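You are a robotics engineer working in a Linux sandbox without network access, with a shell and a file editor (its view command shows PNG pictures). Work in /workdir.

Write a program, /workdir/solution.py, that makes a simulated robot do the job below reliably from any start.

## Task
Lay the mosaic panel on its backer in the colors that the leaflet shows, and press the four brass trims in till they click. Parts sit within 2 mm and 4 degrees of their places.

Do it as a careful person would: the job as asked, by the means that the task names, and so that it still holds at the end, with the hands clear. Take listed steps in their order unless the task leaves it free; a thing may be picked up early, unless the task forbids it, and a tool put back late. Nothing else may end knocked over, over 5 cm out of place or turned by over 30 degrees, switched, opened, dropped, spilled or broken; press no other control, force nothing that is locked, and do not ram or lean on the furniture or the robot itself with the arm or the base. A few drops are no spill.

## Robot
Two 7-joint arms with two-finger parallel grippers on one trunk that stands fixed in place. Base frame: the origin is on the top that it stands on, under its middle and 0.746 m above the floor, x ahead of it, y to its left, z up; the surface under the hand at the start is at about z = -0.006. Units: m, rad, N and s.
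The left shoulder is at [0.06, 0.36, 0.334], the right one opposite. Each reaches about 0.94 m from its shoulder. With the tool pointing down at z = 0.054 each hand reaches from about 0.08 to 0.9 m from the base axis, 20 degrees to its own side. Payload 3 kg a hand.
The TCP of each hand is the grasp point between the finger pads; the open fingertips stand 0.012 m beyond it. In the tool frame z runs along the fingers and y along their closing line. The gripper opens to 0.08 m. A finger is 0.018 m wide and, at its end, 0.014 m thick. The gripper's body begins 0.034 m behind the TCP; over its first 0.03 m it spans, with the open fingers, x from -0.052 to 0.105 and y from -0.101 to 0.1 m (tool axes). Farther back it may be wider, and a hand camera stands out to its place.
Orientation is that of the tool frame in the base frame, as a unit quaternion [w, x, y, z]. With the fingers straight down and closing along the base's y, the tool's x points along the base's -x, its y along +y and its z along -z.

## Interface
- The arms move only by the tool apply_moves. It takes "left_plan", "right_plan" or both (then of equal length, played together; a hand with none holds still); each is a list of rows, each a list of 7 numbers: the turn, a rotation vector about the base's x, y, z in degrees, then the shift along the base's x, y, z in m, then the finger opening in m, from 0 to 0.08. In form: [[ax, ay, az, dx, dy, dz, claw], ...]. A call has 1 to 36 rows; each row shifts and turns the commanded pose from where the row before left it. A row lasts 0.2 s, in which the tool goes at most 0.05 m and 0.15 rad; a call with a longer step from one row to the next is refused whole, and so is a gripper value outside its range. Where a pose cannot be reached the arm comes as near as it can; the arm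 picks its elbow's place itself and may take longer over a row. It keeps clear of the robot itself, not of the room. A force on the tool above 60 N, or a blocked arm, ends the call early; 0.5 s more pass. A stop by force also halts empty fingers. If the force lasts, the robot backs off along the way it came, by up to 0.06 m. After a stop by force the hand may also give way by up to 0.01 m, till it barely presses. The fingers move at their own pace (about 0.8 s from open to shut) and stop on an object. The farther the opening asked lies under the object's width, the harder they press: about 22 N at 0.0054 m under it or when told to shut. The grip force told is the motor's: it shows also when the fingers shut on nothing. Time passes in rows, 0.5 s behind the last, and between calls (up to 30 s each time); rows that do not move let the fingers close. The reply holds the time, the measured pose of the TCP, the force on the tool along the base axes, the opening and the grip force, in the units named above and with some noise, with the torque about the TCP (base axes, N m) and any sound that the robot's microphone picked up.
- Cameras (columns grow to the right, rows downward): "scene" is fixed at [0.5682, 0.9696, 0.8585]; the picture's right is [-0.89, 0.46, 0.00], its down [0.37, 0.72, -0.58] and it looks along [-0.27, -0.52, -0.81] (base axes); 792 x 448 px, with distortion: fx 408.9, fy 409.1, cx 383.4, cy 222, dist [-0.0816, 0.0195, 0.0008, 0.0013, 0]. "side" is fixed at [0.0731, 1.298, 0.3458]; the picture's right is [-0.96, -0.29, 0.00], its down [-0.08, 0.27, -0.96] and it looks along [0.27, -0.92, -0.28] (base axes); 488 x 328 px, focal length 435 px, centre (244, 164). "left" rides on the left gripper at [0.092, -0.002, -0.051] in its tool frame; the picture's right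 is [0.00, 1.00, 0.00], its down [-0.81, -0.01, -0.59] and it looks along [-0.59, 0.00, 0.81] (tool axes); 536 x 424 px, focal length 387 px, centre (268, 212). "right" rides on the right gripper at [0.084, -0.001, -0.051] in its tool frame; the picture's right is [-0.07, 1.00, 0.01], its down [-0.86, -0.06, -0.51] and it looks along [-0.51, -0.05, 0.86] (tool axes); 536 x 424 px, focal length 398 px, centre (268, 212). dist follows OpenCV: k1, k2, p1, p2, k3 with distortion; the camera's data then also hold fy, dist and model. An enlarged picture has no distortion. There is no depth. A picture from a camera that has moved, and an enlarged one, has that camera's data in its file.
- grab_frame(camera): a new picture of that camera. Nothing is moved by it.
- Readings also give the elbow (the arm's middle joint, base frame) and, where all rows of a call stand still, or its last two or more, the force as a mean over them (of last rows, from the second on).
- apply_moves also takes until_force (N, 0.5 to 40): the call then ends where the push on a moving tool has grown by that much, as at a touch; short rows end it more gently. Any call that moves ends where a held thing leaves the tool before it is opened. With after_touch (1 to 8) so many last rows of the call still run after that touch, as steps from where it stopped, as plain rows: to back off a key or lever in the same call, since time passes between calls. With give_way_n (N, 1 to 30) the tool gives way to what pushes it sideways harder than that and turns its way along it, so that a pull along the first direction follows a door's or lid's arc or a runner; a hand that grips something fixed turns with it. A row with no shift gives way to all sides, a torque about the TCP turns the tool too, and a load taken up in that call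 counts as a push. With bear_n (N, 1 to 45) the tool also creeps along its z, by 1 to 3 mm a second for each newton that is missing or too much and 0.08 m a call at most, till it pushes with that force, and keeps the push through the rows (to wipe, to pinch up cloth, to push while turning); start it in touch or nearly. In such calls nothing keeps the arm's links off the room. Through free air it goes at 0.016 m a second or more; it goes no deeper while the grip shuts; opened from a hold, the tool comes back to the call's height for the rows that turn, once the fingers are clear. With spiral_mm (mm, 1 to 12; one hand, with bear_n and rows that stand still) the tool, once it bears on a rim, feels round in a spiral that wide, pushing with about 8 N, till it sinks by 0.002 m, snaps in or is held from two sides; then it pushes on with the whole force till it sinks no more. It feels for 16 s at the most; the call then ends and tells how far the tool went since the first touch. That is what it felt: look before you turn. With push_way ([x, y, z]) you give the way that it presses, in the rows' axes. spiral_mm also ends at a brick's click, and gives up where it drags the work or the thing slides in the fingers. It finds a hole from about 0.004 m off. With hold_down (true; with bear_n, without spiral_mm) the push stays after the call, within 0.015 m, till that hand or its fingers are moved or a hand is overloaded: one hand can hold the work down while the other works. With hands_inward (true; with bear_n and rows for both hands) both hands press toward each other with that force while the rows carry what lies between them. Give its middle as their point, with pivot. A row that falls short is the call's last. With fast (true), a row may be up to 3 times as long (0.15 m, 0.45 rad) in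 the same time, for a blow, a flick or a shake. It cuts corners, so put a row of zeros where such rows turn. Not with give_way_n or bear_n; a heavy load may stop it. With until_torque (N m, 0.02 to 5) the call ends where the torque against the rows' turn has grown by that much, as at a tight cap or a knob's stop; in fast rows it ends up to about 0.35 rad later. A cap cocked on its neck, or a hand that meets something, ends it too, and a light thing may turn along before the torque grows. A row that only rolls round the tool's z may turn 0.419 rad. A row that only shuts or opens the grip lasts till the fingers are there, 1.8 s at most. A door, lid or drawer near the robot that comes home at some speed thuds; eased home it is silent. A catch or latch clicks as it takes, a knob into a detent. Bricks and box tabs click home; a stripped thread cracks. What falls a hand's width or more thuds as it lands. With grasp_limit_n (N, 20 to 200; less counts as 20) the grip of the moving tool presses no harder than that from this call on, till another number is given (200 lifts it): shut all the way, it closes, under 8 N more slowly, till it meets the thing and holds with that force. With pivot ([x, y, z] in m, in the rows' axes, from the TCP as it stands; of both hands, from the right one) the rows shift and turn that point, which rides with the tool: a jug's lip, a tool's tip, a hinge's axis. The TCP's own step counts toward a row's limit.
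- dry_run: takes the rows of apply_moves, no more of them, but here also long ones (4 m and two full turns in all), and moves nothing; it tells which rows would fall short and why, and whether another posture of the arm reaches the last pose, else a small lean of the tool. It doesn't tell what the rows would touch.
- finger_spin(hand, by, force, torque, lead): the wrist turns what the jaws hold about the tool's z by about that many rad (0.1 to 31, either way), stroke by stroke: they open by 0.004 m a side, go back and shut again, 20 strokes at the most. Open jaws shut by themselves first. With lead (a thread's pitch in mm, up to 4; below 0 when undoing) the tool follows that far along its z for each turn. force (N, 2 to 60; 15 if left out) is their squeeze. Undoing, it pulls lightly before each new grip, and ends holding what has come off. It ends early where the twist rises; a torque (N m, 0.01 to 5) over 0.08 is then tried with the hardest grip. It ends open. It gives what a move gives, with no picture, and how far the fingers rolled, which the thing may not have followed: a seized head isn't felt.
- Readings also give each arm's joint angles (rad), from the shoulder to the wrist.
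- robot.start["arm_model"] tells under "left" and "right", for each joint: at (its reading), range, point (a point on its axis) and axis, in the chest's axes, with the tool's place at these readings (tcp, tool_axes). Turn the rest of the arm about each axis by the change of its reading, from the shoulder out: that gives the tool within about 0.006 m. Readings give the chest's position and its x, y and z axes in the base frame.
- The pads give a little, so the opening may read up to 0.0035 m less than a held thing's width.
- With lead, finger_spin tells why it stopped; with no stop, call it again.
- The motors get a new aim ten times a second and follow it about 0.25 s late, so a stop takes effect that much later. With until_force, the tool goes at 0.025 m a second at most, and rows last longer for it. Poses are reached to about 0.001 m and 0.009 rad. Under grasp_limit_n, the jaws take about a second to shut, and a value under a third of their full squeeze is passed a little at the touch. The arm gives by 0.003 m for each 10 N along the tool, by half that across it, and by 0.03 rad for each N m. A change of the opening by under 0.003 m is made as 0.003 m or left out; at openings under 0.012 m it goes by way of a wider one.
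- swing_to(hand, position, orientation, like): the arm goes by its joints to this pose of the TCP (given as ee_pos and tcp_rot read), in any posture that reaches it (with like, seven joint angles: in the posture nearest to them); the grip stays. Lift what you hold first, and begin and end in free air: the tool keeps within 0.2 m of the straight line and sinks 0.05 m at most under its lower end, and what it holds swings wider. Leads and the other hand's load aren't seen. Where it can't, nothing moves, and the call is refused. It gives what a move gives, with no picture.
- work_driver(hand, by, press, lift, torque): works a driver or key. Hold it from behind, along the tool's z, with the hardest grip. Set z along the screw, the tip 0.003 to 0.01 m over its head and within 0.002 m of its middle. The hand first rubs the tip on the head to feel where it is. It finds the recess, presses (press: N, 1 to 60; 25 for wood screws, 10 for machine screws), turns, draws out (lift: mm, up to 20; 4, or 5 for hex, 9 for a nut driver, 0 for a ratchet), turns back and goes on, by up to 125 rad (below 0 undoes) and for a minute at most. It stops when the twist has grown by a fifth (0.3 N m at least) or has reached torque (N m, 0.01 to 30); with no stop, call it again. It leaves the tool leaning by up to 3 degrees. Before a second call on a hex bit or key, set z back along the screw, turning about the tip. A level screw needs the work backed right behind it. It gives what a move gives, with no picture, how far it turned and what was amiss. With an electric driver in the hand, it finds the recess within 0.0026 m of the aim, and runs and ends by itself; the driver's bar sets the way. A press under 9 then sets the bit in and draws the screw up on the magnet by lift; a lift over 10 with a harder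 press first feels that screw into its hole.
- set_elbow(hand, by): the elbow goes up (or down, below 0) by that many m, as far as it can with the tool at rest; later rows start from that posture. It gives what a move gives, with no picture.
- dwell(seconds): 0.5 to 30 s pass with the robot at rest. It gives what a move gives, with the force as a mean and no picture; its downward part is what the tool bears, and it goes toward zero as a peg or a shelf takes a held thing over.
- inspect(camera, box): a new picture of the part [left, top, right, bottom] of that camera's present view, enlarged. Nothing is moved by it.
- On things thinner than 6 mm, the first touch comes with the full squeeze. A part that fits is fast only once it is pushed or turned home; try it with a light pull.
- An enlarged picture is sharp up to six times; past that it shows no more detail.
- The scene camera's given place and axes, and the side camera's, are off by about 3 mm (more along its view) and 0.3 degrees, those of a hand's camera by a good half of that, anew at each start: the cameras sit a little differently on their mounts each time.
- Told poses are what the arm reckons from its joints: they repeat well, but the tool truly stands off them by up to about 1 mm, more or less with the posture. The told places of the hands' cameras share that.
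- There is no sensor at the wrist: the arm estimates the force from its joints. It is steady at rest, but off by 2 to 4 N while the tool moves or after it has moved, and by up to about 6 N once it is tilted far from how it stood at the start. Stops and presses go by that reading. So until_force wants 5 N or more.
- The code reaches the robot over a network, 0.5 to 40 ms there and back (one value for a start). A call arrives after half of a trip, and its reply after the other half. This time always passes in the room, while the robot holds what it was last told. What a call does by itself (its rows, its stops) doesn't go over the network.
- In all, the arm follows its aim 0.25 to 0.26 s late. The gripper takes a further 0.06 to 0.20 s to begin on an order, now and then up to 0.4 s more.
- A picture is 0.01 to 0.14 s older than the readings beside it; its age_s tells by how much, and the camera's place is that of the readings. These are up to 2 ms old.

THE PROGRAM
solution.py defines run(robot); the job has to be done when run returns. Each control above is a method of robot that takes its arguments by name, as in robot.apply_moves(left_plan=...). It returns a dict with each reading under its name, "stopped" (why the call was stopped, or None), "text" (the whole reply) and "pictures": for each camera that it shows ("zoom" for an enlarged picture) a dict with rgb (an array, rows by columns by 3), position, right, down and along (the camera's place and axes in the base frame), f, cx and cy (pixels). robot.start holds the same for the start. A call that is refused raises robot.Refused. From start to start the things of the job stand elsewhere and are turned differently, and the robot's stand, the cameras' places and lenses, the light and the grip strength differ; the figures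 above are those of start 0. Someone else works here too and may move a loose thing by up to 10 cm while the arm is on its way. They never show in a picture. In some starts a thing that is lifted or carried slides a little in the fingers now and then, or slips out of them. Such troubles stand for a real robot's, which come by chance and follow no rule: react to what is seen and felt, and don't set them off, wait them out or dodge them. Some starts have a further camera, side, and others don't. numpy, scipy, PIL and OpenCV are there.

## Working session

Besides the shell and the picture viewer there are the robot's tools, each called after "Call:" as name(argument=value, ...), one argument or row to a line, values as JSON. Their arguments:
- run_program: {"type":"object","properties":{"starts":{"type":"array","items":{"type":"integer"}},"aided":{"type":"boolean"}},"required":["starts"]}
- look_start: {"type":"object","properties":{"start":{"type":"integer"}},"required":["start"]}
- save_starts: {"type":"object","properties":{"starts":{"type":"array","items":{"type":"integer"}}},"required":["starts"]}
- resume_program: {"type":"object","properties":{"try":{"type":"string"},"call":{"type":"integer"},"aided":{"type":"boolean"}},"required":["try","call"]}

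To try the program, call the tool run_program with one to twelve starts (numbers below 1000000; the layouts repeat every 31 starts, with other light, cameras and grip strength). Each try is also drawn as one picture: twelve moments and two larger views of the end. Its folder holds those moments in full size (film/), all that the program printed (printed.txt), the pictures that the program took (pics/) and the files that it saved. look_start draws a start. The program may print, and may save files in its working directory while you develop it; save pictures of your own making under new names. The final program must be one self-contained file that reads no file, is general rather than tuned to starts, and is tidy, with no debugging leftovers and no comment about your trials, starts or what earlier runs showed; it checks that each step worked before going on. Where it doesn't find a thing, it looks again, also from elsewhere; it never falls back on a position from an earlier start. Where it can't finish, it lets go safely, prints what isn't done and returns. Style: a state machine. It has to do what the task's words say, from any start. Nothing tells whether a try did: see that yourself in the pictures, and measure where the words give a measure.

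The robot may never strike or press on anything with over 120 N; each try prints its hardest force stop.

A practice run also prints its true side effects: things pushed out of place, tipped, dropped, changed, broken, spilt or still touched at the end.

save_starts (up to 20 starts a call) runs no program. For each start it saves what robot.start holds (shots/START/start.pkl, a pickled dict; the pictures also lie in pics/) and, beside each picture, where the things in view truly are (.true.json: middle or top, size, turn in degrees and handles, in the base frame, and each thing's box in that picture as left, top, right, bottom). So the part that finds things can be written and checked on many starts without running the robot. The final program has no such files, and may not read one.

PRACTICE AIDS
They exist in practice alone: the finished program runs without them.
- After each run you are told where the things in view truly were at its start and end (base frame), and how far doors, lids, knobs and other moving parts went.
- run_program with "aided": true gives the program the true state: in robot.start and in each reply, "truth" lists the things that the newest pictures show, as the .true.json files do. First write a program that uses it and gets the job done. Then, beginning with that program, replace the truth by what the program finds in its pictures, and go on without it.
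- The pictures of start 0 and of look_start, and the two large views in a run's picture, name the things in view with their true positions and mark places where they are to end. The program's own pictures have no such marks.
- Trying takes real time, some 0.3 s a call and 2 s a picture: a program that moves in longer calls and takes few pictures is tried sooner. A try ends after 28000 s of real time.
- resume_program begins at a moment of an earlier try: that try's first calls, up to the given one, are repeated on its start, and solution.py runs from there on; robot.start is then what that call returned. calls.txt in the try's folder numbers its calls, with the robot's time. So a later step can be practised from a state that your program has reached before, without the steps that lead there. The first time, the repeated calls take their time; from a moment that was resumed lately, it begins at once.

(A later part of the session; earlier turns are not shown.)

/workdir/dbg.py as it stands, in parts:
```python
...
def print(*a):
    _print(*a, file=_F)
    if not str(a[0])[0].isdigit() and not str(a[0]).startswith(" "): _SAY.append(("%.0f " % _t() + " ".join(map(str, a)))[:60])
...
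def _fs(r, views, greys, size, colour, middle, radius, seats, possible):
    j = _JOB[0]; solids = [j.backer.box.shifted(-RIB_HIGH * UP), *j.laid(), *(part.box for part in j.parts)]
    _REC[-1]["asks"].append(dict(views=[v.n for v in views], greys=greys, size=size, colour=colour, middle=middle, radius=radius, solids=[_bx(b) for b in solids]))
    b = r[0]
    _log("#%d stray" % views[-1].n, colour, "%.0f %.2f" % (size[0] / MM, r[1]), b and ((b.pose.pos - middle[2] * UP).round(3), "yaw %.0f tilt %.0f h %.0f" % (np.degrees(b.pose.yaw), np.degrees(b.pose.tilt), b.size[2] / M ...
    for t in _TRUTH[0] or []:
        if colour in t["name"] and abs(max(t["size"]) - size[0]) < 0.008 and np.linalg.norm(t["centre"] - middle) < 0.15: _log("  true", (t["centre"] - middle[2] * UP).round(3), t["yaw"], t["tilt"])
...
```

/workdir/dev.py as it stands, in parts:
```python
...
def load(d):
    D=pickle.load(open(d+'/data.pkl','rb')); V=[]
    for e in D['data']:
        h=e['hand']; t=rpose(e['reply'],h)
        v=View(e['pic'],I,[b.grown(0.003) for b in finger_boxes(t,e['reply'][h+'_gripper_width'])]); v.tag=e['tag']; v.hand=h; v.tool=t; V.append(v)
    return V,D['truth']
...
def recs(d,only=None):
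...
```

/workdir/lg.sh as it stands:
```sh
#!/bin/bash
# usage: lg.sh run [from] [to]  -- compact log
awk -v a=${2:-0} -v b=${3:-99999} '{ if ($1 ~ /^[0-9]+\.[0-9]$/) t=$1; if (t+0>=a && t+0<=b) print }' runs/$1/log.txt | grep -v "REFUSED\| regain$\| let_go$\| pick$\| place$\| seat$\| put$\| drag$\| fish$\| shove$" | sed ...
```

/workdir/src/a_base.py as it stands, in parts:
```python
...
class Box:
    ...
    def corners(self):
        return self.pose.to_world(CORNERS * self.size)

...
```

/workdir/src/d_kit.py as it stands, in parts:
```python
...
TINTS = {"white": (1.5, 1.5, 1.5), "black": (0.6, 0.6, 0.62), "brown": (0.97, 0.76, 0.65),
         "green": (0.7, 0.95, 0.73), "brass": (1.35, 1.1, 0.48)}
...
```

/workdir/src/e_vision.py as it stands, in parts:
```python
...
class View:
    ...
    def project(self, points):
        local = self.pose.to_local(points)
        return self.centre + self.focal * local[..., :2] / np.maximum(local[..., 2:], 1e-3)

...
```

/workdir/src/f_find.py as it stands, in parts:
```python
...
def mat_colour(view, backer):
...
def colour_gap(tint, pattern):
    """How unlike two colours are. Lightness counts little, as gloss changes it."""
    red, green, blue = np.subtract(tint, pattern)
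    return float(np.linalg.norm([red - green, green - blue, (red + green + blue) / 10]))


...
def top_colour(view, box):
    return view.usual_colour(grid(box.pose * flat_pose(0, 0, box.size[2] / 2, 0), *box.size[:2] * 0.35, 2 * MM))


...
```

```bash
cd /workdir && cat src/e_vision.py
```

```text
# --------------------------------------------------------------------------
# Vision
# --------------------------------------------------------------------------

FIXED = 1e-5                      # as a spread: the fit leaves this value as it is

# Lightness and two hues. The hues count more, as a glossy black tile can be just as light as the mat.
TONES = np.array([[0.6, 0.6, 0.6], [3.2, -3.2, 0.0], [0.8, 0.8, -1.6]]) / 110

# The plates under the arms. They may cover some of a part that lies close by.
ARM_PLATES = [Box(flat_pose(0.06, side * 0.36, -0.018, 0), np.array([0.2, 0.2, 0.04])) for side in (-1, 1)]


def pick_pixels(image, pixels):
    """Bilinear look-up of an array of pixel positions."""
    at = (pixels - 0.5).astype(np.float32).reshape(-1, pixels.shape[-2], 2)
    found = cv2.remap(image, at, None, cv2.INTER_LINEAR, borderMode=cv2.BORDER_REPLICATE)
    return found.reshape(*pixels.shape[:-1], *image.shape[2:])


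def camera_pose(picture):
    axes = np.stack([picture["right"], picture["down"], picture["along"]], 1)
    return Pose(np.array(picture["position"], float), Rotation.from_matrix(axes).as_matrix())


class View:
    """A picture of a hand camera, with the camera's pose and the boxes that block its sight."""

    def __init__(self, picture, mount, blockers):
        self.rgb = picture["rgb"].astype(np.float32)
        self.tones = cv2.GaussianBlur(cv2.transform(self.rgb, TONES), (0, 0), 0.6)
        self.told = camera_pose(picture)
        self.pose = self.told * mount
        self.focal, self.centre = picture["f"], np.array([picture["cx"], picture["cy"]])
        self.shape = np.array(self.rgb.shape[1::-1])
        self.blockers = [*blockers, *ARM_PLATES]

    def project(self, points):
        local = self.pose.to_local(points)
        return self.centre + self.focal * local[..., :2] / np.maximum(local[..., 2:], 1e-3)

    def sees(self, points, blockers=()):
        pixels = self.project(points)
        seen = np.all((pixels > 3) & (pixels < self.shape - 3), -1)
        for box in (*self.blockers, *blockers):
            seen &= ~box.hides(self.pose.pos, points)
        return seen

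    def colours(self, points):
        return pick_pixels(self.rgb, self.project(points))

    def usual_colour(self, points, blockers=()):
        """The median colour of those of the points that are in sight, or None."""
        seen = self.sees(points, blockers)
        return np.median(self.colours(points)[seen], 0) + 1 if seen.sum() > 8 else None

    def greenness(self, points):
        """A picture that is 1 where it is as green as at the points, and 0 where it is grey or redder."""
        mat = self.usual_colour(points)
        rgb = np.log(cv2.GaussianBlur(self.rgb, (0, 0), 0.6) / (128 if mat is None else mat) + 0.1)
        return np.clip(1 + (rgb[..., 1] - rgb[..., 0]) / 0.2, 0, 1)


def pieces(start, end, length, trim, beside=((0, 0, 0),)):
    """A line, less trim at both ends, cut into pieces.

    Each is a row of its middle, its half vector and the offsets of four edges that run along it.
    """
    span = np.linalg.norm(end - start)
    way = (end - start) / span
    count = max(1, int(round((span - 2 * trim) / length)))
    half = (span - 2 * trim) / count / 2
    rows = np.tile(np.vstack([start, way * half, np.resize(beside, (4, 3))]), (count, 1, 1))
    rows[:, 0] += way * (trim + half * (2 * np.arange(count)[:, None] + 1))
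    return rows


@dataclass
class Sightings:
    """Where pieces of a model's lines were found in a view."""
    view: View
    points: np.ndarray       # in the model's frame
    ways: np.ndarray         # along the line, in the model's frame
    normals: np.ndarray      # across the line, in the picture
    pixels: np.ndarray
    weights: np.ndarray
    reach: np.ndarray        # how far it was looked for, in pixels

    def misses(self, points):
        return np.sum((self.view.project(points) - self.pixels) * self.normals, 1)

    def trust(self, misses):
        scatter = np.maximum(0.5, self.reach / 4)
        return self.weights / scatter ** 2 / (1 + (0.6 * misses / scatter) ** 2) ** 2


def sight(view, pose, lines, reach, blockers, scale=1.0, greenness=None):
    """Look across each piece of a model for its pattern of edges, whichever of their sides is the lighter.

    With greenness, only an edge counts that is greener on the right of its line.
    """
    ends = pose.to_world((lines[:, :1] + np.linspace(-1, 1, 7)[:, None] * lines[:, 1:2]) * scale)
    beside = pose.to_world((lines[:, :1] + lines[:, 2:]) * scale)
    seen = view.sees(np.concatenate([ends[:, ::6], beside], 1), blockers).all(1)
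    if not seen.any():
        return None
    lines, ends = lines[seen], ends[seen]
    along = view.project(ends)
    normals = (along[:, -1] - along[:, 0])[:, ::-1] * [1, -1]
    normals /= np.linalg.norm(normals, axis=1, keepdims=True) + 1e-9
    shifts = np.sum((view.project(beside[seen]) - along[:, 3:4]) * normals[:, None], 2)
    reach = np.clip(reach * view.focal / view.pose.to_local(ends[:, 3])[:, 2], 1.5, 30)

    span = np.ceil(reach.max() + np.abs(shifts).max()) + 4
    across = np.arange(-span - 0.75, span + 0.8, 0.5)[:, None] * normals[:, None, None]
    profile = pick_pixels(view.tones if greenness is None else greenness, along[:, :, None] + across).mean(1)
    steps = profile[:, :-3] - profile[:, 3:]
    contrast = np.linalg.norm(steps, axis=2) if greenness is None else np.maximum(steps, 0)
    offsets = np.arange(-np.ceil(reach.max()) - 1, np.ceil(reach.max()) + 1.1, 0.5)
    row = np.arange(len(lines))
    where = np.broadcast_arrays(row[:, None, None], 2 * (shifts[..., None] + offsets + span))
    response = ndimage.map_coordinates(contrast / (contrast + 0.3), where, order=1).mean(1)

    inner = response[:, 1:-1]
    peaks = (inner >= response[:, :-2]) & (inner > response[:, 2:]) & (np.abs(offsets[1:-1]) <= reach[:, None])
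    best = np.argmax(peaks * inner * np.exp(-0.3 * (offsets[1:-1] / reach[:, None]) ** 2), 1) + 1
    before, peak, after = response[row, best - 1], response[row, best], response[row, best + 1]
    found = offsets[best] + 0.25 * np.clip((after - before) / (2 * peak - before - after + 1e-9), -1, 1)
    weights = peaks.any(1) * peak ** 2 / (peak ** 2 + 0.13 ** 2)
    return Sightings(view, lines[:, 0], lines[:, 1], normals, along[:, 3] + found[:, None] * normals, weights, reach)


def fit_lines(look, misses, spread, reach):
    """Robust least squares for values that are expected within spread of zero.

    look(values, width) sights a model, in ever narrower bands; misses(values, sightings) compares it with them.
    Returns the values and, of the pieces last sighted, their middles, their ways and how well they agree (0 to 1).
    """
    values, stiffness, found = np.zeros(len(spread)), np.asarray(spread, float) ** -2, []
    for width in np.geomspace(reach, MM, 2 + int(np.ceil(1.5 * np.log2(reach / MM)))):
        found = [sightings for sightings in look(values, width) if sightings]
        if not found:
            return values, np.zeros((1, 3)), np.zeros((1, 3)), np.zeros(1)
        for _ in range(3):
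            each = misses(values, found)
            now, weights = np.concatenate(each), np.concatenate([s.trust(m) for s, m in zip(found, each)])
            slope = np.stack([np.concatenate(misses(values + 1e-5 * unit, found)) - now
                              for unit in np.eye(len(values))], 1) / 1e-5
            gram = slope.T @ (weights[:, None] * slope) + np.diag(stiffness)
            values = values - np.linalg.solve(gram, slope.T @ (weights * now) + stiffness * values)
    results = [(s.points, s.ways, s.weights * np.exp(-(m / np.maximum(1.2, 0.6 * s.reach)) ** 4))
               for s, m in zip(found, misses(values, found))]
    return values, *map(np.concatenate, zip(*results))


def fit_score(agreement, groups):
    """From 0 to 1: half of it tells how well all pieces agree, half how well the worst group of them does."""
    return float(agreement.mean() + min(agreement[group].mean() if group.any() else 0.5 for group in groups)) / 2


def backer_outline(eye, top_only):
    """Pieces of the backer's outline as an eye (given in the backer's frame) sees it, less the red mark."""
    edges = []
    for axis, side in itertools.product((0, 1), (-1, 1)):
        out = side * np.eye(3)[axis]
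        way, half = np.cross(UP, out) * PLATE / 2, PLATE[axis] / 2
        profile = ((half - BEVEL, 0), (half, BEVEL), (half, PLATE[2] - BEVEL), (half - BEVEL, PLATE[2]),
                   (FIELD[axis] / 2 + CHANNEL + RIB_CREST / 2, PLATE[2] + RIB_HIGH))
        far, high = max(profile[2 * top_only:], key=lambda corner: (corner[0] - eye @ out) / (eye[2] - corner[1]))
        edges.append(pieces(far * out + high * UP - way, far * out + high * UP + way, 5 * MM, 8 * MM))
    edges = np.concatenate(edges)
    return edges[(np.abs(edges[:, 0, 0]) > MARK / 2 + 5 * MM) | (edges[:, 0, 1] > 0)]


def rib_edges(slots, eye):
    """Pieces of the ribs that an eye (given in the backer's frame) sees from one side."""
    edges = []
    for start, end in np.pad(rib_lines(slots), ((0, 0), (0, 0), (0, 1)), constant_values=PLATE[2] + RIB_HIGH):
        out = np.cross(end - start, UP) / np.linalg.norm(end - start)
        slant = (eye - start) @ out / (eye - start)[2]
        if abs(slant) > 0.2:
            out *= np.sign(slant) / 2
            foot = out * RIB_THICK - RIB_HIGH * UP
            edges.append(pieces(start, end, 7 * MM, 2.5 * MM,
                                (foot, foot + RIB_WALL * UP, out * RIB_CREST, -out * RIB_CREST)))
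    return np.concatenate(edges)


def box_edges(box, eye):
    """Pieces of the upper edges of a level box, with the lower ones that an eye can see."""
    edges, size = [], box.size - 0.6 * BEVEL
    for axis, side in itertools.product((0, 1), (-1, 1)):
        out, way = side * box.pose.rot[:, axis], box.pose.rot[:, 1 - axis] * size[1 - axis] / 2
        rim = box.pose.pos + (out * size[axis] + UP * size[2]) / 2
        shows_side = (eye - rim) @ out > 0.15 * (eye - rim)[2]
        edges.append(pieces(rim - way, rim + way, max(4 * MM, size[1 - axis] / 9), 1.8 * MM,
                            (0 * UP, -size * UP * shows_side)))
    return np.concatenate(edges)


def sight_backer(view, backer, slots, width, blockers):
    """In a wide band, look for the backer's outline against the mat; in a narrow one, for its rim, ribs and parts."""
    eye = backer.pose.to_local(view.pose.pos) / backer.scale
    laid = [slot for slot in slots if slot.filled]
    hiding = [*blockers, *(backer.seat(slot).grown((MM / 2, MM / 2, -MM / 2)) for slot in laid)]
    if width > 1.7 * MM:
        lines, greenness = [backer_outline(eye, False)], view.greenness(backer.ring(12 * MM))
    else:
        lines, greenness = [backer_outline(eye, True)] + [rib_edges(slots, eye)] * bool(slots), None
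        lines += [box_edges(slot.box, slot.box.pose.pos + UP) for slot in laid]
    return sight(view, backer.pose, np.concatenate(lines), width, hiding, backer.scale, greenness)


def fit_backer(view, backer, slots, blockers, reach, spread):
    """Refine the backer on its edges, within spread (shift, height, yaw, scale). Also gives a score from 0 to 1."""
    shift, height, yaw, scale = spread

    def look(values, width):
        return [sight_backer(view, backer.changed(values), slots, width, blockers)]

    def misses(values, found):
        return [s.misses(backer.changed(values).to_world(s.points)) for s in found]

    values, _, ways, agreement = fit_lines(look, misses, [shift, shift, height, yaw, scale], reach)
    return backer.changed(values), fit_score(agreement, ways.T[:2] != 0)


def follow_backer(view, backer, slots):
    """The best fit of the backer in a view of the whole, after it may have slid or turned a little."""
    fits = [fit_backer(view, backer.changed([0, by, 0, 0, 0]), slots, [], reach, (reach, FIXED, 8 * reach, FIXED))
            for reach in (4 * MM, 12 * MM) for by in (0, -reach, reach)]
    return max(fits, key=lambda fit: fit[1])


def locate_backer(view, backer, slots, blockers):
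    """The best fit of the backer in a close view. Its ribs show as sheaves of lines, so several starts are tried."""
    def fit(shift):
        return fit_backer(view, backer.changed([*shift, 0, 0, 0]), slots, blockers, 1.6 * MM, (2 * MM, MM, 0.01, FIXED))

    for steps in (range(-1, 2), range(-3, 4)):
        best = max(map(fit, itertools.product(np.multiply(steps, 2.2 * MM), repeat=2)), key=lambda result: result[1])
        if best[1] > 0.84:
            break
    return best


def fit_box(views, box, reach, spread):
    """Refine a box on its edges, within spread (three shifts, three turns). Also gives a score from 0 to 1.

    Several views may differ a little on where it lies.
    """
    own, slack = Box(flat_pose(0, 0, 0, 0), box.size), [0.2 * MM] * 2 * len(views) if len(views) > 1 else []

    def pose(values, view):
        x, y = values[6:].reshape(-1, 2)[views.index(view)] if slack else (0, 0)
        return box.pose.nudged(values).shifted([x, y, 0])

    def look(values, width):
        poses = [(view, pose(values, view)) for view in views]
        return [sight(view, at, box_edges(own, at.to_local(view.pose.pos)), width, []) for view, at in poses]

    def misses(values, found):
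        return [s.misses(pose(values, s.view).to_world(s.points)) for s in found]

    values, points, _, agreement = fit_lines(look, misses, [*spread, *slack], reach)
    sides = (points / (box.size - BEVEL)).T[:2]
    return Box(box.pose.nudged(values), box.size), fit_score(agreement, np.vstack([sides, -sides]) > 0.5)


def fit_held(view, box):
    """A part in the fingers, where it may have slid down, and its score. Its place is a mean of sight and grip."""
    fits = [fit_box([view], box.shifted(-by * MM * UP), 2 * MM, (2 * MM, MM, MM, 0.003, 0.003, 0.005))
            for by in (0, 2.5, 5)]
    seen, score = max(fits, key=lambda fit: fit[1] - 25 * np.linalg.norm(fit[0].pose.pos - box.pose.pos))
    return seen.shifted((box.pose.pos - seen.pose.pos) * [0.4, 0.4, 0]), score


def rectangles(view, middle, radius, sizes, step, contrast, least):
    """Rectangles of the given sizes whose outlines show in the level plane through middle.

    Returns (score, key of the size, pose), the best first.
    """
    points = grid(Pose(middle, np.eye(3)), radius, radius, step)
    blur = 0.4 * step * view.focal / np.linalg.norm(view.pose.pos - middle)
    plan = pick_pixels(cv2.GaussianBlur(view.tones, (0, 0), blur), view.project(points))
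    seen = view.sees(points).astype(np.float32)
    covered = np.float32(sum(plate.grown((2 * step, 2 * step, 0)).contains(points) for plate in ARM_PLATES))
    size, centre = len(plan), len(plan) // 2
    best = {key: np.zeros((2, size, size), np.float32) for key in sizes}
    for degrees in np.arange(0, 180, 2.5):
        warp = cv2.getRotationMatrix2D((centre, centre), degrees, 1)
        image = cv2.warpAffine(plan, warp, (size, size))
        valid = cv2.erode(cv2.warpAffine(seen, warp, (size, size)), np.ones((5, 5))) > 0.99
        steps = [cv2.blur(cv2.Sobel(image, -1, dx, 1 - dx, ksize=1), (5 - 4 * dx, 1 + 4 * dx)) for dx in (1, 0)]
        steps = [np.sqrt(cv2.transform(s * s, np.ones((1, 3)))) for s in steps]
        ends, sides = (np.clip(a - 0.5 * b, 0, None) ** 2 * valid for a, b in (steps, steps[::-1]))
        doubtful = cv2.warpAffine(covered, warp, (size, size)) / 2
        ends, sides = (np.maximum(edge / (edge + contrast ** 2), doubtful) for edge in (ends, sides))
        for key, (length, width, _) in sizes.items():
            long, wide = round(length / step), round(width / step)
            end = cv2.blur(ends, (1, int(0.8 * wide) | 1))
            side = cv2.blur(sides, (int(0.9 * long) | 1, 1))
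            four = [np.roll(end, long // 2, 1), np.roll(end, long // 2 - long, 1),
                    np.roll(side, wide // 2, 0), np.roll(side, wide // 2 - wide, 0)]
            crossing = cv2.dilate(end, np.ones((1, max(1, long - 9))))
            score = np.minimum.reduce(four) / 2 + sum(four) / 8 - 0.15 * crossing
            score[:, :long // 2] = score[:, -long // 2:] = 0
            score = cv2.warpAffine(score, warp, (size, size), flags=cv2.WARP_INVERSE_MAP | cv2.INTER_NEAREST)
            better = score > best[key][0]
            best[key][0][better], best[key][1][better] = score[better], np.radians(degrees)
    found = []
    for key, (score, yaw) in best.items():
        for row, column in np.argwhere((score > least) & (score >= ndimage.maximum_filter(score, 7))):
            found.append((float(score[row, column]), key, Pose(points[row, column], turn_z(float(yaw[row, column])))))
    return sorted(found, key=lambda item: -item[0])


def aim_point(view, height):
    """Where the middle of the picture meets the level plane at that height."""
    way = view.pose.rot[:, 2]
    return view.pose.pos + way * (height - view.pose.pos[2]) / way[2]


def mark_contrast(view, backer):
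    """How much redder the rim of the backer is at the place of the mark than beside it."""
    strip = grid(flat_pose(0, 3 * MM - PLATE[1] / 2, PLATE[2], 0), FIELD[0] / 2, 6 * MM, MM)
    red, green, blue = np.log(view.colours(backer.to_world(strip)) + 10).transpose(2, 0, 1)
    redness, x = (red - green - np.abs(green - blue) / 2).max(0), np.abs(strip[0, :, 0])
    return np.percentile(redness[x < 0.4 * MARK], 30) - np.percentile(redness[x > 0.6 * MARK], 70)


def mat_contrast(view, backer):
    """How much greener it is just outside the backer's rim than just inside, on the second worst of its sides."""
    outside, inside = (np.log(view.colours(backer.ring(by)) + 10) @ [-1, 1, 0] for by in (8 * MM, -6 * MM))
    return np.sort(np.median(outside - inside, 0))[1]


def find_backer(view, table, scales):
    """The backer in a view from high above, or None: a rectangle that is less green than the mat, with a red mark."""
    sizes = {scale: PLATE * scale for scale in scales}
    for _, scale, pose in rectangles(view, aim_point(view, table + PLATE[2]), 0.4, sizes, 3.5 * MM, 0.5, 0.2)[:30]:
        guess = Backer(pose.raised(-PLATE[2]), scale)
        if view.sees(guess.ring(10 * MM)).mean() > 0.9 and mat_contrast(view, guess) > 0.05:
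            backer, score = fit_backer(view, guess, [], [], 7 * MM, (0.01, FIXED, 0.05, FIXED + np.std(scales)))
            backer = max(backer, backer.changed([0, 0, 0, np.pi, 0]), key=lambda way: mark_contrast(view, way))
            if score > 0.5 and mark_contrast(view, backer) > 0.25:
                return backer
    return None


def calibrate(views, backer, spread):
    """A hand camera's true mount and the backer, from that camera's views of the backer out of several poses."""
    shift, height, yaw, scale = spread

    def mount(values):
        return Pose(values[5:8], turn(values[8:11]))

    def settle(values):
        for view, slack in zip(views, values[11:].reshape(-1, 6)):
            view.pose = (view.told * mount(values)).nudged(slack)
        return backer.changed(values)

    def look(values, width):
        at = settle(values)
        return [sight_backer(view, at, [], width, []) for view in views]

    def misses(values, found):
        at = settle(values)
        return [s.misses(at.to_world(s.points)) for s in found]

    spread = ([shift, shift, height, yaw, scale] + [2.5 * MM] * 3 + [0.004] * 3
              + ([0.15 * MM] * 3 + [0.0005] * 3) * len(views))
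    values, _, _, agreement = fit_lines(look, misses, spread, 12 * MM)
    if agreement.mean() < 0.6:
        raise Setback("the backer was not seen well enough to gauge the camera")
    return mount(values), settle(values)
```

```bash
cd /workdir && cat src/f_find.py; cat dev.py; cat t65.py
```

```text
def find_stands(views, backer):
    """The line where the mat ends at the feet of the stands, as arrays of y and x."""
    step, (x, y, table) = 3 * MM, backer.pose.pos
    points = grid(flat_pose(x + 0.14, y, table, 0), 0.16, 0.54, step)
    feet = []
    for view in views:
        shade = np.log((view.colours(points) + 1) / mat_colour(view, backer))
        other = (shade[..., 0] - shade[..., 1] > 0.12) | (np.abs(shade[..., 1]) > 0.5)
        seen = view.sees(points, [backer.box])
        stand = ndimage.binary_opening(ndimage.binary_fill_holes(other & seen), np.ones((16, 16)))
        first = stand.argmax(1)
        before = np.arange(len(first)), np.maximum(first - 2, 0)
        feet.append(np.where((first > 2) & view.sees(points[before]), points[0, first, 0], np.nan))
    feet = np.array(feet)
    known = np.isfinite(feet).any(0)
    if known.sum() < 30:
        raise Setback("the leaflet stands were not seen")
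    foot_y, foot_x = points[known, 0, 1], np.nanmedian(feet[:, known], 0)
    slope = np.median((foot_x[25:] - foot_x[:-25]) / (foot_y[25:] - foot_y[:-25]))
    beyond = foot_x - slope * foot_y
    beyond = np.clip(ndimage.median_filter(beyond, 15), *np.median(beyond) + [-0.04, 0.04])
    foot_y, beyond = np.r_[y - 2, foot_y, y + 2], np.pad(ndimage.minimum_filter(beyond, 25), 1, "minimum")
    return foot_y, slope * foot_y + beyond - step


def find_ends(views, backer, room):
    """Where this job's place ends along the table: just beyond a blue tape, or with none, well beyond the parts."""
    points = grid(backer.pose.shifted([-0.06, 0, 0]), 0.58, 0.1, 4 * MM)
    tape = []
    for view in views:
        red, green, blue = np.log((view.colours(points) + 1) / mat_colour(view, backer)).transpose(2, 0, 1)
        tape.extend(room.along(points[(blue - green > 0.14) & (blue > red) & view.sees(points)]))
    middle, ends = room.along(backer.pose.pos), []
    for side in (-1, 1):
        far = [side * (at - middle) for at in tape if side * (at - middle) > 0.3]
        ends.append(middle + side * (np.median(far) + 0.045 if len(far) > 80 else 0.58))
    return ends


def mat_colour(view, backer):
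    x, y, table = aim_point(view, backer.pose.pos[2])
    area = grid(flat_pose(min(x + 0.1, backer.pose.pos[0] - 0.06), y, table, 0), 0.14, 0.25, 0.01).reshape(-1, 3)
    colour = view.usual_colour(area[np.abs(area[:, 1] - backer.pose.pos[1]) < 0.47], [backer.box])
    if colour is None:
        raise Setback("the mat is out of sight")
    return colour


def colour_gap(tint, pattern):
    """How unlike two colours are. Lightness counts little, as gloss changes it."""
    red, green, blue = np.subtract(tint, pattern)
    return float(np.linalg.norm([red - green, green - blue, (red + green + blue) / 10]))


def is_colour(tint, colour):
    """Whether a tint is near that of a colour, and nearer to it than to the others and to the backer's grey."""
    gap = colour_gap(tint, TINTS[colour])
    return gap < 0.4 and all(gap < colour_gap(tint, other) + 0.04 for other in (*TINTS.values(), (1, 1, 1)))


def top_colour(view, box):
    return view.usual_colour(grid(box.pose * flat_pose(0, 0, box.size[2] / 2, 0), *box.size[:2] * 0.35, 2 * MM))


def flank_colour(view, box):
    """The colour of the long side of a box that faces the camera, or None."""
    _, y, z = box.pose.to_local(view.pose.pos)
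    points = np.linspace([-0.4, np.sign(y) / 2, 0.15], [0.4, np.sign(y) / 2, 0.15], 20) * box.size
    return view.usual_colour(box.pose.to_world(points)) if abs(y) > 0.25 * z else None


def find_parts(view, sizes, middle, radius, grey, wanted, least=0.55):
    """The parts that lie on the level of the point middle and within radius of it, where wanted(box) allows them."""
    parts, high = [], np.mean([size[2] for size in sizes.values()])
    for score, kind, pose in rectangles(view, middle + high * UP, radius, sizes, 2 * MM, 0.12, least):
        box = Box(pose.raised(sizes[kind][2] / 2 - high), sizes[kind])
        if wanted(box) and all(box.gap(part.box) > -4 * MM for part in parts):
            box, fit = fit_box([view], box, 4 * MM, (5 * MM, 5 * MM, FIXED, FIXED, FIXED, 0.1))
            colour = top_colour(view, box)
            if score + fit > 2.27 * least and colour is not None:
                parts.append(Part(kind, box, tint=colour / grey, score=score + fit))
    return parts


def lying_shapes(view, size, middle, radius):
    """Rough boxes, with scores, for a part near a point of the table: on its bottom or side, at several heights."""
    eye = view.pose.pos
    boxes = [(shape, bottom + shape[2]) for shape in (size, size[[0, 2, 1]]) for bottom in np.arange(4) * 8 * MM]
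    nearness = [1 - top / (eye - middle)[2] for _, top in boxes]
    outlines = {key: shape / nearness[key] for key, (shape, _) in enumerate(boxes)}
    for score, key, pose in rectangles(view, middle, radius, outlines, 2 * MM, 0.12, 0.3):
        shape = boxes[key][0]
        yield score, Box(Pose(eye + nearness[key] * (pose.pos - eye) - shape[2] / 2 * UP, pose.rot), shape)


def can_rest(box, solids, table, slack):
    """Whether a box lies on the table or on one of the solids: neither in them nor in the air, give or take slack."""
    def sunk(by):
        points = grid(box.pose * flat_pose(0, 0, -box.size[2] / 2, 0), *box.size[:2] / 2 - 3 * MM, 3 * MM) - by * UP
        return points[..., 2].min() < table or any(solid.contains(points).any() for solid in solids)

    return not sunk(-slack) and (sunk(RIB_HIGH) or sunk(RIB_HIGH + slack))


def find_stray(views, greys, size, colour, middle, radius, seats, possible):
    """A part that may have fallen anyhow, even into one of the seats, out of views from several sides.

    Gives its box and a score; possible(box, slack) tells where a part can lie.
    """
    faces = [top_colour] + [flank_colour] * (colour == "black")      # a glossy black top can look just like the backer

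    def likely(box, slack):
        tints = [seen / grey for view, grey in zip(views, greys) for face in faces
                 if (seen := face(view, box)) is not None]
        return tints and is_colour(min(tints, key=sum), colour) and possible(box, slack)

    def fit(guess, reach):
        box, score = fit_box(views, guess, reach, (5 * MM, 5 * MM, 6 * MM, 0.3, 0.01 / size[0], 0.1))
        return box, score - 0.4 * max(0.0, box.pose.tilt - 0.1)

    guesses = sorted((guess for view in views for guess in lying_shapes(view, size, middle, radius)),
                     key=lambda guess: -guess[0])
    fits = [fit(box, 6 * MM) for box in itertools.islice((box for _, box in guesses if likely(box, 9 * MM)), 40)]
    fits += [fit(seat, 3 * MM) for seat in seats if np.linalg.norm(seat.pose.pos - middle) < radius]
    return max((found for found in fits if likely(found[0], 3 * MM)), key=lambda found: found[1], default=(None, 0))


def fallen_part(kind, colour, box, table):
    """The part in a box that find_stray gave. Of its roll only as much is kept as a hand can follow."""
    flat = box.levelled()
    if flat.bottom < table + 2.5 * MM:
        part = Part(kind, flat.shifted((table - flat.bottom) * UP), colour)
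        return replace(part, stray=part.on_side)
    roll = np.arcsin(box.pose.rot[2, 1])
    excess = roll - np.clip(roll, -0.22, 0.22)
    pose = box.pose.nudged([0, 0, -abs(excess) * box.size[1] / 2, -excess, 0, 0])
    return Part(kind, Box(pose, box.size), colour, stray=True)


def merge_parts(sightings, slots):
    """One part for each of the slots that it can fill, out of sightings that may repeat or contradict each other."""
    parts = []
    for part in sorted(sightings, key=lambda part: -part.score):
        same = next((other for other in parts if part.box.gap(other.box) < -4 * MM), None)
        if same is None:
            parts.append(part)
        elif same.kind == part.kind:
            same.tint = min(same.tint, part.tint, key=sum)
    cost = np.array([[colour_gap(part.tint, TINTS[slot.colour]) - 0.2 * part.score if part.kind == slot.kind else 9
                      for slot in slots] for part in parts]).reshape(len(parts), len(slots))
    pairs = [(i, j) for i, j in zip(*linear_sum_assignment(np.minimum(cost, 0))) if cost[i, j] < 0]
    return [replace(parts[i], colour=slots[j].colour) for i, j in pairs]


def brass_frames(rgb):
    """The corners, clockwise, of the closed brass frames in a picture."""
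    rgb = cv2.GaussianBlur(rgb, (0, 0), 0.7) / np.percentile(rgb, 97, (0, 1))
    brass = (rgb[..., :2].min(2) - rgb[..., 2] > 0.24 * rgb.max(2) + 0.02).astype(np.uint8)
    brass = cv2.morphologyEx(brass, cv2.MORPH_CLOSE, np.ones((5, 5)))
    frames = []
    for contour in cv2.findContours(brass, cv2.RETR_EXTERNAL, cv2.CHAIN_APPROX_SIMPLE)[0]:
        hull = cv2.convexHull(contour)
        if cv2.contourArea(contour) > max(1500, 0.85 * cv2.contourArea(hull), 0.035 * cv2.arcLength(hull, True) ** 2):
            corners = cv2.approxPolyN(hull, 4).reshape(4, 2).astype(np.float32)
            frames.append(corners if cv2.contourArea(corners, True) > 0 else corners[::-1])
    return frames


def read_figure(rgb, corners):
    """The rows of (kind, colour) in the leaflet's figure of the finished panel, or None if it is unclear."""
    margin, half = 30, (FIELD / 2 + (CHANNEL + SIZES["long trim"][1]) / 2) / MM
    middle = half + margin
    upright = np.float32(middle + half * [[-1, -1], [1, -1], [1, 1], [-1, 1]])
    turned = np.array([cv2.warpPerspective(rgb, cv2.getPerspectiveTransform(np.roll(corners, k, 0), upright),
                                           (2 * middle).astype(int)) for k in range(4)])

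    def patch(figure, left, top, right, bottom):
        (left, top), (right, bottom) = np.round(middle + [[left, top], [right, bottom]]).astype(int)
        return figure[top:bottom, left:right]

    def mark(figure):
        red, green, blue = patch(figure, -25, half[1], 25, half[1] + 18).mean(1).T
        return np.max(red - green - np.abs(green - blue))

    figure = max(turned / np.percentile(turned[0], 80, (0, 1)), key=mark)
    layouts = [kinds for count in (3, 4) for kinds in itertools.product(TILES, repeat=count)
               if abs(sum(SIZES[kind][0] + JOINT for kind in kinds) - FIELD[0]) < MM]

    def reading(number, kinds):
        row, worst, y = [], 0.0, (number - ROWS // 2) * ROW_PITCH / MM
        joints = (np.cumsum([0] + [SIZES[kind][0] + JOINT for kind in kinds]) - FIELD[0] / 2) / MM
        for kind, (left, right) in zip(kinds, itertools.pairwise(joints)):
            inks = np.median(patch(figure, left + 9, y - 4, right - 9, y + 4), 0)
            gap, colour = min((max(colour_gap(ink, INKS[colour]) for ink in inks), colour) for colour in INKS)
            row.append((kind, colour))
            worst = max(worst, gap)
        return worst, tuple(row)

    gaps, rows = zip(*(min(reading(number, kinds) for kinds in layouts) for number in range(ROWS)))
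    return rows if max(gaps) < 0.16 and mark(figure) > 0.02 else None


def read_leaflet(view):
    """The readings of all figures of the finished panel that a view shows."""
    return [rows for corners in brass_frames(view.rgb) if (rows := read_figure(view.rgb, corners))]


import glob,pickle,sys,time
exec(''.join(open(f).read() for f in sorted(glob.glob('/workdir/src/*.py'))))
np.set_printoptions(precision=4,suppress=True,linewidth=200)
I=Pose(np.zeros(3),np.eye(3))
def rpose(r,h):
    w,x,y,z=r[h+'_tcp_rot']; return Pose(np.array(r[h+'_ee_pos']),Rotation.from_quat([x,y,z,w]).as_matrix())
def load(d):
    D=pickle.load(open(d+'/data.pkl','rb')); V=[]
    for e in D['data']:
        h=e['hand']; t=rpose(e['reply'],h)
        v=View(e['pic'],I,[b.grown(0.003) for b in finger_boxes(t,e['reply'][h+'_gripper_width'])]); v.tag=e['tag']; v.hand=h; v.tool=t; V.append(v)
    return V,D['truth']
def draw(view,found=(),boxes=(),k=1):
    im=cv2.resize(view.rgb[:,:,::-1].astype(np.uint8),None,fx=k,fy=k,interpolation=cv2.INTER_CUBIC)
    for s in found:
        if s.view is view:
            for p,w in zip(s.pixels,s.weights): cv2.circle(im,tuple(np.round((p*k-.5)*16).astype(int).tolist()),20,(0,int(255*w),int(255*(1-w))),-1,cv2.LINE_AA,4)
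    for b in boxes:
        c=view.project(b.corners())*k-.5
        if np.abs(c).max()>5000: continue
        for i,j in itertools.combinations(range(8),2):
            if np.count_nonzero(CORNERS[i]+CORNERS[j])==2: cv2.line(im,tuple(np.round(c[i]*16).astype(int).tolist()),tuple(np.round(c[j]*16).astype(int).tolist()),(255,0,255),1,cv2.LINE_AA,4)
    return im
def mont(ims,cols,name='m1.png'):
    h=max(i.shape[0] for i in ims); w=max(i.shape[1] for i in ims)
    ims=[cv2.copyMakeBorder(i,0,h-i.shape[0],0,w-i.shape[1],0) for i in ims]
    while len(ims)%cols: ims.append(ims[0]*0)
    cv2.imwrite('/workdir/'+name,np.vstack([np.hstack(ims[i:i+cols]) for i in range(0,len(ims),cols)]))
RUNS=sorted(glob.glob('/workdir/runs/00[78]*'))
K={'s':'short tile','m':'medium tile','l':'long tile'}; C={'wh':'white','bl':'black','br':'brown','gr':'green'}
_w='lwh sbl mbr mgr lbr swh sbr mwh lbl lgr mbl sbr mbr sgr lwh'.split()
ROWS0=[[(K[w[0]],C[w[1:]]) for w in _w[3*i:3*i+3]] for i in range(5)]
def loadcal(d):
    V,T=load(d); C=pickle.load(open('/workdir/cal.pkl','rb'))
    for v in V:
        if (d,v.hand) in C: v.pose=v.told*Pose(*C[d,v.hand][:2])
    c=C[d,'left']
    return V,T,Backer(Pose(*c[2:4]),c[4])
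class Stub:
    def __init__(s,i): s.start=pickle.load(open(f'/workdir/shots/{i}/start.pkl','rb'))
def arms(i,foot=0.5):
    room=Room(); room.foot_x[:]=foot; r=Stub(i); A=[Arm(r,h,room) for h in HANDS]; A[0].other,A[1].other=A[1],A[0]; return A
def rawrec(d): return pickle.load(open(f'/workdir/runs/{d}/rec.pkl','rb'))
bx=lambda b: b and Box(Pose(b[0],b[1]),b[2])
def recs(d,only=None):
    R=rawrec(d) if isinstance(d,str) else d; V=[]
    bx=lambda b: b and Box(Pose(b[0],b[1]),b[2])
    for n in only or range(len(R)):
        e=R[n]
        r=e['told'][1]
        v=View(dict(rgb=cv2.imdecode(e['rgb'],1),position=e['told'][0],right=r[:,0],down=r[:,1],along=r[:,2],f=e['f'],cx=e['c'][0],cy=e['c'][1]),I,[bx(b) for b in e['blockers']])
        v.pose=Pose(*e['pose']); v.n=n; v.state=e['state']; v.hand=e['hand']; v.tool=Pose(*e['tool']); v.load=bx(e['load']); v.t=e['t']; v.part=bx(e['part'])
        v.backer=e['backer'] and Backer(Pose(*e['backer'][:2]),e['backer'][2]); v.slots=make_slots(ROWS0); v.truth=e['truth']; v.mat_tint=e['mat_tint']
        for s,f in zip(v.slots,e['filled']): s.filled=f
        v.slot=None if e['slot'] is None else v.slots[e['slot']]
        V.append(v)
    return V
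from dev import *
ims=[]; out=[]
for s,t in ((11,895.1),(12,1328.7),(13,152.0),(13,1005.4),(14,1062.3),(14,1131.7)):
    R=rawrec(f'037_start{s}'); n=next(n for n,e in enumerate(R) if e['t']>t); v=recs(R,[n])[0]; out.append(R[n]); box=v.part
    mid=box.pose.pos+box.size[2]/2*UP
    rs=rectangles(v,mid,box.size[0]/2+0.04,{'k':box.size},2*MM,0.12,0.1)[:3]
    b,f=fit_box([v],box,4*MM,(5*MM,5*MM,FIXED,FIXED,FIXED,0.1))
    print(s,n,[(round(float(r[0]),2),(box.pose.to_local(r[2].pos)[:2]/MM).round()) for r in rs],'fit %.2f'%f,(box.pose.to_local(b.pose.pos)/MM).round(1))
    ims.append(draw(v,boxes=[box]))
mont(ims,3); pickle.dump(out,open('o65.pkl','wb'))
```

```bash
cd /workdir && sed -i 's/\*j.laid()/*j.backer.laid(j.slots)/' dbg.py && ./lg.sh 037_start13 130 200; cat > t66.py <<'E'
from dev import *
R=pickle.load(open('o65.pkl','rb'))
for v in recs(R):
    box=v.part
    grey=mat_colour(v,v.backer)/v.mat_tint
    c=top_colour(v,box)
    print(v.t, grey, c, c/grey, colour_gap(c/grey,TINTS['brass']), box.size, v.project(box.corners()).min(0), v.project(box.corners()).max(0), np.degrees(v.tool.tilt), v.hand)
E
python t66.py
```

```text
 152.0 CHOOSE right drag None long trim [0.237 0.126] [-0.025 0. ] lean 0 cost 0.5 cpu 16.8
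 #24 box 0.97 d [ 0.7 0. -0. ] [-0. -0. -0.7]
 touch 15.7 over table, 7.6 over lowest
 #25 box 0.38 d [ 0.5 -0.2 -0. ] [ 0. -0. -0.5]
 #25 box 0.39 d [-0.1 -0.2 -0. ] [0. 0. 0.1]
drag: the brass long trim is not where it was
 #26 backer 0.85 d [ 0.6 0.7 -0. ] 0.03 deg
 #29 stray brass 260 0.96 ([0.198, 0.192, 0.008]), 'yaw 82 tilt 5 h 16')
912.2 [175.9931 162.4811 161.4346] [229.375  164.416   62.9688] [1.3033 1.0119 0.3901] 0.04715036557413217 [0.2603 0.0121 0.0161] [257.3331   1.3497] [281.0299 279.7464] 8.537736462515939e-07 left
1334.7 [187.8936 188.8739 205.4722] [218.2393 187.9717  87.2383] [1.1615 0.9952 0.4246] 0.10324864275106853 [0.2656 0.0123 0.0164] [256.9977   1.2034] [276.501  309.9231] 25.080103952843025 left
181.5 [164.3756 153.957  154.7821] [229.1846 190.7432  96.8926] [1.3943 1.2389 0.626 ] 0.10047347863260227 [0.2605 0.0121 0.0161] [118.1608 150.1886] [416.1022 183.1582] 25.069680085429052 right
1028.9 [182.5786 168.9286 152.7742] [218.3086 169.0908  89.1758] [1.1957 1.001  0.5837] 0.21067791177691086 [0.2605 0.0121 0.0161] [244.541    5.2247] [278.6395 305.2466] 25.22032890332384 right
1066.6 [191.3917 197.6948 177.725 ] [251.2188 228.0488 108.6406] [1.3126 1.1535 0.6113] 0.1205551274432597 [0.2753 0.0128 0.017 ] [257.9342  -1.9011] [277.6576 303.0767] 24.777058272235017 left
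1143.5 [167.4397 174.1049 155.2446] [231.1807 207.7139  95.1562] [1.3807 1.193  0.6129] 0.07835648225254714 [0.2753 0.0128 0.017 ] [257.8014  -0.9115] [276.6682 303.5629] 24.947205705092472 left
```

```bash
cd /workdir && ./lg.sh 037_start18 900 1500 | cut -c1-120
```

```text
 907.6 CHOOSE right pick brown medium tile of step 6 medium tile [0.198 0.233] [ 0.119 -0.191] lean 0 cost 0.6 cpu 0.1
 #71 box 0.96 d [ 1.8 -0.2 0. ] [ 0. 0. -0.8]
 touch -0.0 over table, 6.0 over lowest
 width -1.3
 #72 box 0.94 d [0.2 0.1 0. ] [ 0. -0.1 -0. ]
 #72 backer 0.86 d [-0.3 0.5 -0.2] 0.34 deg
 touch 23.5 over table, 10.9 over lowest
 touch 23.2 over table, 3.8 over lowest
 935.6 CHOOSE left pick brass short trim of step 7 short trim [ 0.252 -0.31 ] [0.099 0.134] lean 0 cost 0.9 cpu 0.2
 #73 box 0.96 d [ 0.4 -0. -0. ] [-0. 0. 1.2]
 touch -0.0 over table, 6.0 over lowest
 lifted along 0.000 width 11.8 F [-0.1 -1.3 0.9] T [ 0.06 0.03 -0.09]
 width -1.0
 #74 box 0.73 d [-0.6 0.1 0.2] [-0. -0. 0.]
 #74 backer 0.94 d [ 1.1 0.8 -0. ] -0.46 deg
 touch 25.9 over table, 7.6 over lowest
 973.7 latch
 heard snap | stopped stopped in row 6 (left hand): the force on the tool changed by as much
 touch 30.5 over table, 4.2 over lowest
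 press 14 -0.1 [0.2, 1.6, 7.9]
 979.1 CHOOSE right pick brass short trim of step 7 short trim [ 0.231 -0.349] [0.15 0.435] lean 0 cost 3.7 cpu 0.1
 #75 box 0.97 d [-0.6 -0.3 -0. ] [ 0. -0. -0.5]
 touch -0.0 over table, 6.0 over lowest
 lifted along 0.000 width 11.8 F [ 1.1 1. -1.3] T [0.02 0.14 0.01]
 width -1.0
 heard None | stopped stopped (right hand): the held thing left the tool; the commanded pose
place: stopped (right hand): the held thing left the tool; the commanded pose is now the measured one
 #76 backer 0.91 d [-1.2 -0.9 -0. ] 0.14 deg
 #79 stray brass 139 0.93 ([ 0.349, -0.33 , 0.006]), 'yaw 25 tilt 11 h 13')
1054.5 CHOOSE right fish None short trim [ 0.349 -0.33 ] [-0.049 0.316] lean 0 cost 2.6 cpu 3.7
 lifted along 0.042 width 16.2 F [ 0.6 0.6 -2. ] T [ 0.31 0.05 -0.29]
1079.5 hand_over
hand_over: the hand has no room there
 touch 3.4 over table, 7.0 over lowest
 #80 backer 0.86 d [-0.2 0.1 -0. ] 0.03 deg
 #83 stray brass 139 0.95 ([0.29 , 0.147, 0.006]), 'yaw 174 tilt 7 h 13')
1122.1 CHOOSE left fish None short trim [0.29 0.147] [ 0.01 -0.161] lean 0 cost 2.3 cpu 5.0
 lifted along -0.042 width 16.2 F [-0.9 -2.9 -0.5] T [ 0.33 -0.03 0.07]
1137.9 hand_over
 touch 5.1 over table, 8.4 over lowest
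 #86 stray brass 139 0.97 ([0.311, 0.226, 0.008]), 'yaw 84 tilt 4 h 17')
1189.4 survey
 parts 3 of 3, cpu 4.8
1218.5 CHOOSE right pick brass short trim of step 7 short trim [0.311 0.226] [ 0.068 -0.14 ] lean 0 cost 1.2 cpu 0.1
 #93 box 0.97 d [-0.3 0.7 -0. ] [-0. 0. -1.2]
 touch -0.0 over table, 6.0 over lowest
 lifted along 0.000 width 11.8 F [ 1.8 -0.9 -1.4] T [ 0.13 0.31 -0.08]
 width -1.0
 #94 box 0.73 d [0.3 0. 0.3] [ 0. 0. -0.2]
 #94 backer 0.74 d [-0.6 0.7 0.7] 0.13 deg
 touch 24.8 over table, 6.9 over lowest
1255.7 latch
 touch 29.5 over table, 3.2 over lowest
 press 14 -0.3 [0.6, -4.4, 10.4]
 press 28 -0.2 [-0.1, -6.2, 20.4]
 press 40 -0.2 [-0.3, -8.4, 33.6]
 press 47 -0.2 [-2.5, -8.0, 42.6]
 press 52 -0.3 [-3.0, -9.5, 48.6]
 press 53 -0.3 [-3.2, -10.2, 51.1]
latch: the brass short trim of step 7 has not clicked
 #95 backer 0.47 d [ 2.2 -1.3 -0. ] -0.24 deg
 #95 backer 0.76 d [ 2.8 3.9 -0. ] -0.26 deg
1272.4 CHOOSE right fish None short trim [0.378 0.086] [-0.078 -0.1 ] lean 0 cost 4.5 cpu 40.6
 lifted along -0.042 width 11.8 F [-0.3 -0.8 -1.4] T [ 0.25 0.15 -0.13]
1311.6 hand_over
1327.5 hand_over
hand_over: the hand has no room there
 touch 3.8 over table, 9.3 over lowest
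 #96 backer 0.89 d [ 0.6 -2.4 -0. ] 0.31 deg
 #99 stray brass 139 0.94 ([0.249, 0.084, 0.006]), 'yaw 84 tilt 9 h 13')
1382.4 CHOOSE left fish None short trim [0.249 0.084] [ 0.051 -0.098] lean 0 cost 2.4 cpu 5.0
 lifted along -0.042 width 16.2 F [-1. -0.8 0.2] T [ 0.12 -0.1 0. ]
1411.2 hand_over
 touch 4.5 over table, 8.5 over lowest
 #102 stray brass 139 0.96 ([0.309, 0.207, 0.008]), 'yaw 174 tilt 7 h 17')
1462.7 survey
 parts 3 of 3, cpu 4.6
1492.8 CHOOSE right pick brass short trim of step 7 short trim [0.309 0.207] [ 0.072 -0.119] lean 0 cost 0.6 cpu 0.1
 #109 box 0.97 d [ 0.5 0.3 -0. ] [-0. 0. 1.3]
 touch 0.2 over table, 6.2 over lowest
 lifted along 0.000 width 11.8 F [ 0.4 0.3 -2.7] T [ 0.26 -0.07 0.03]
 width -1.0
```

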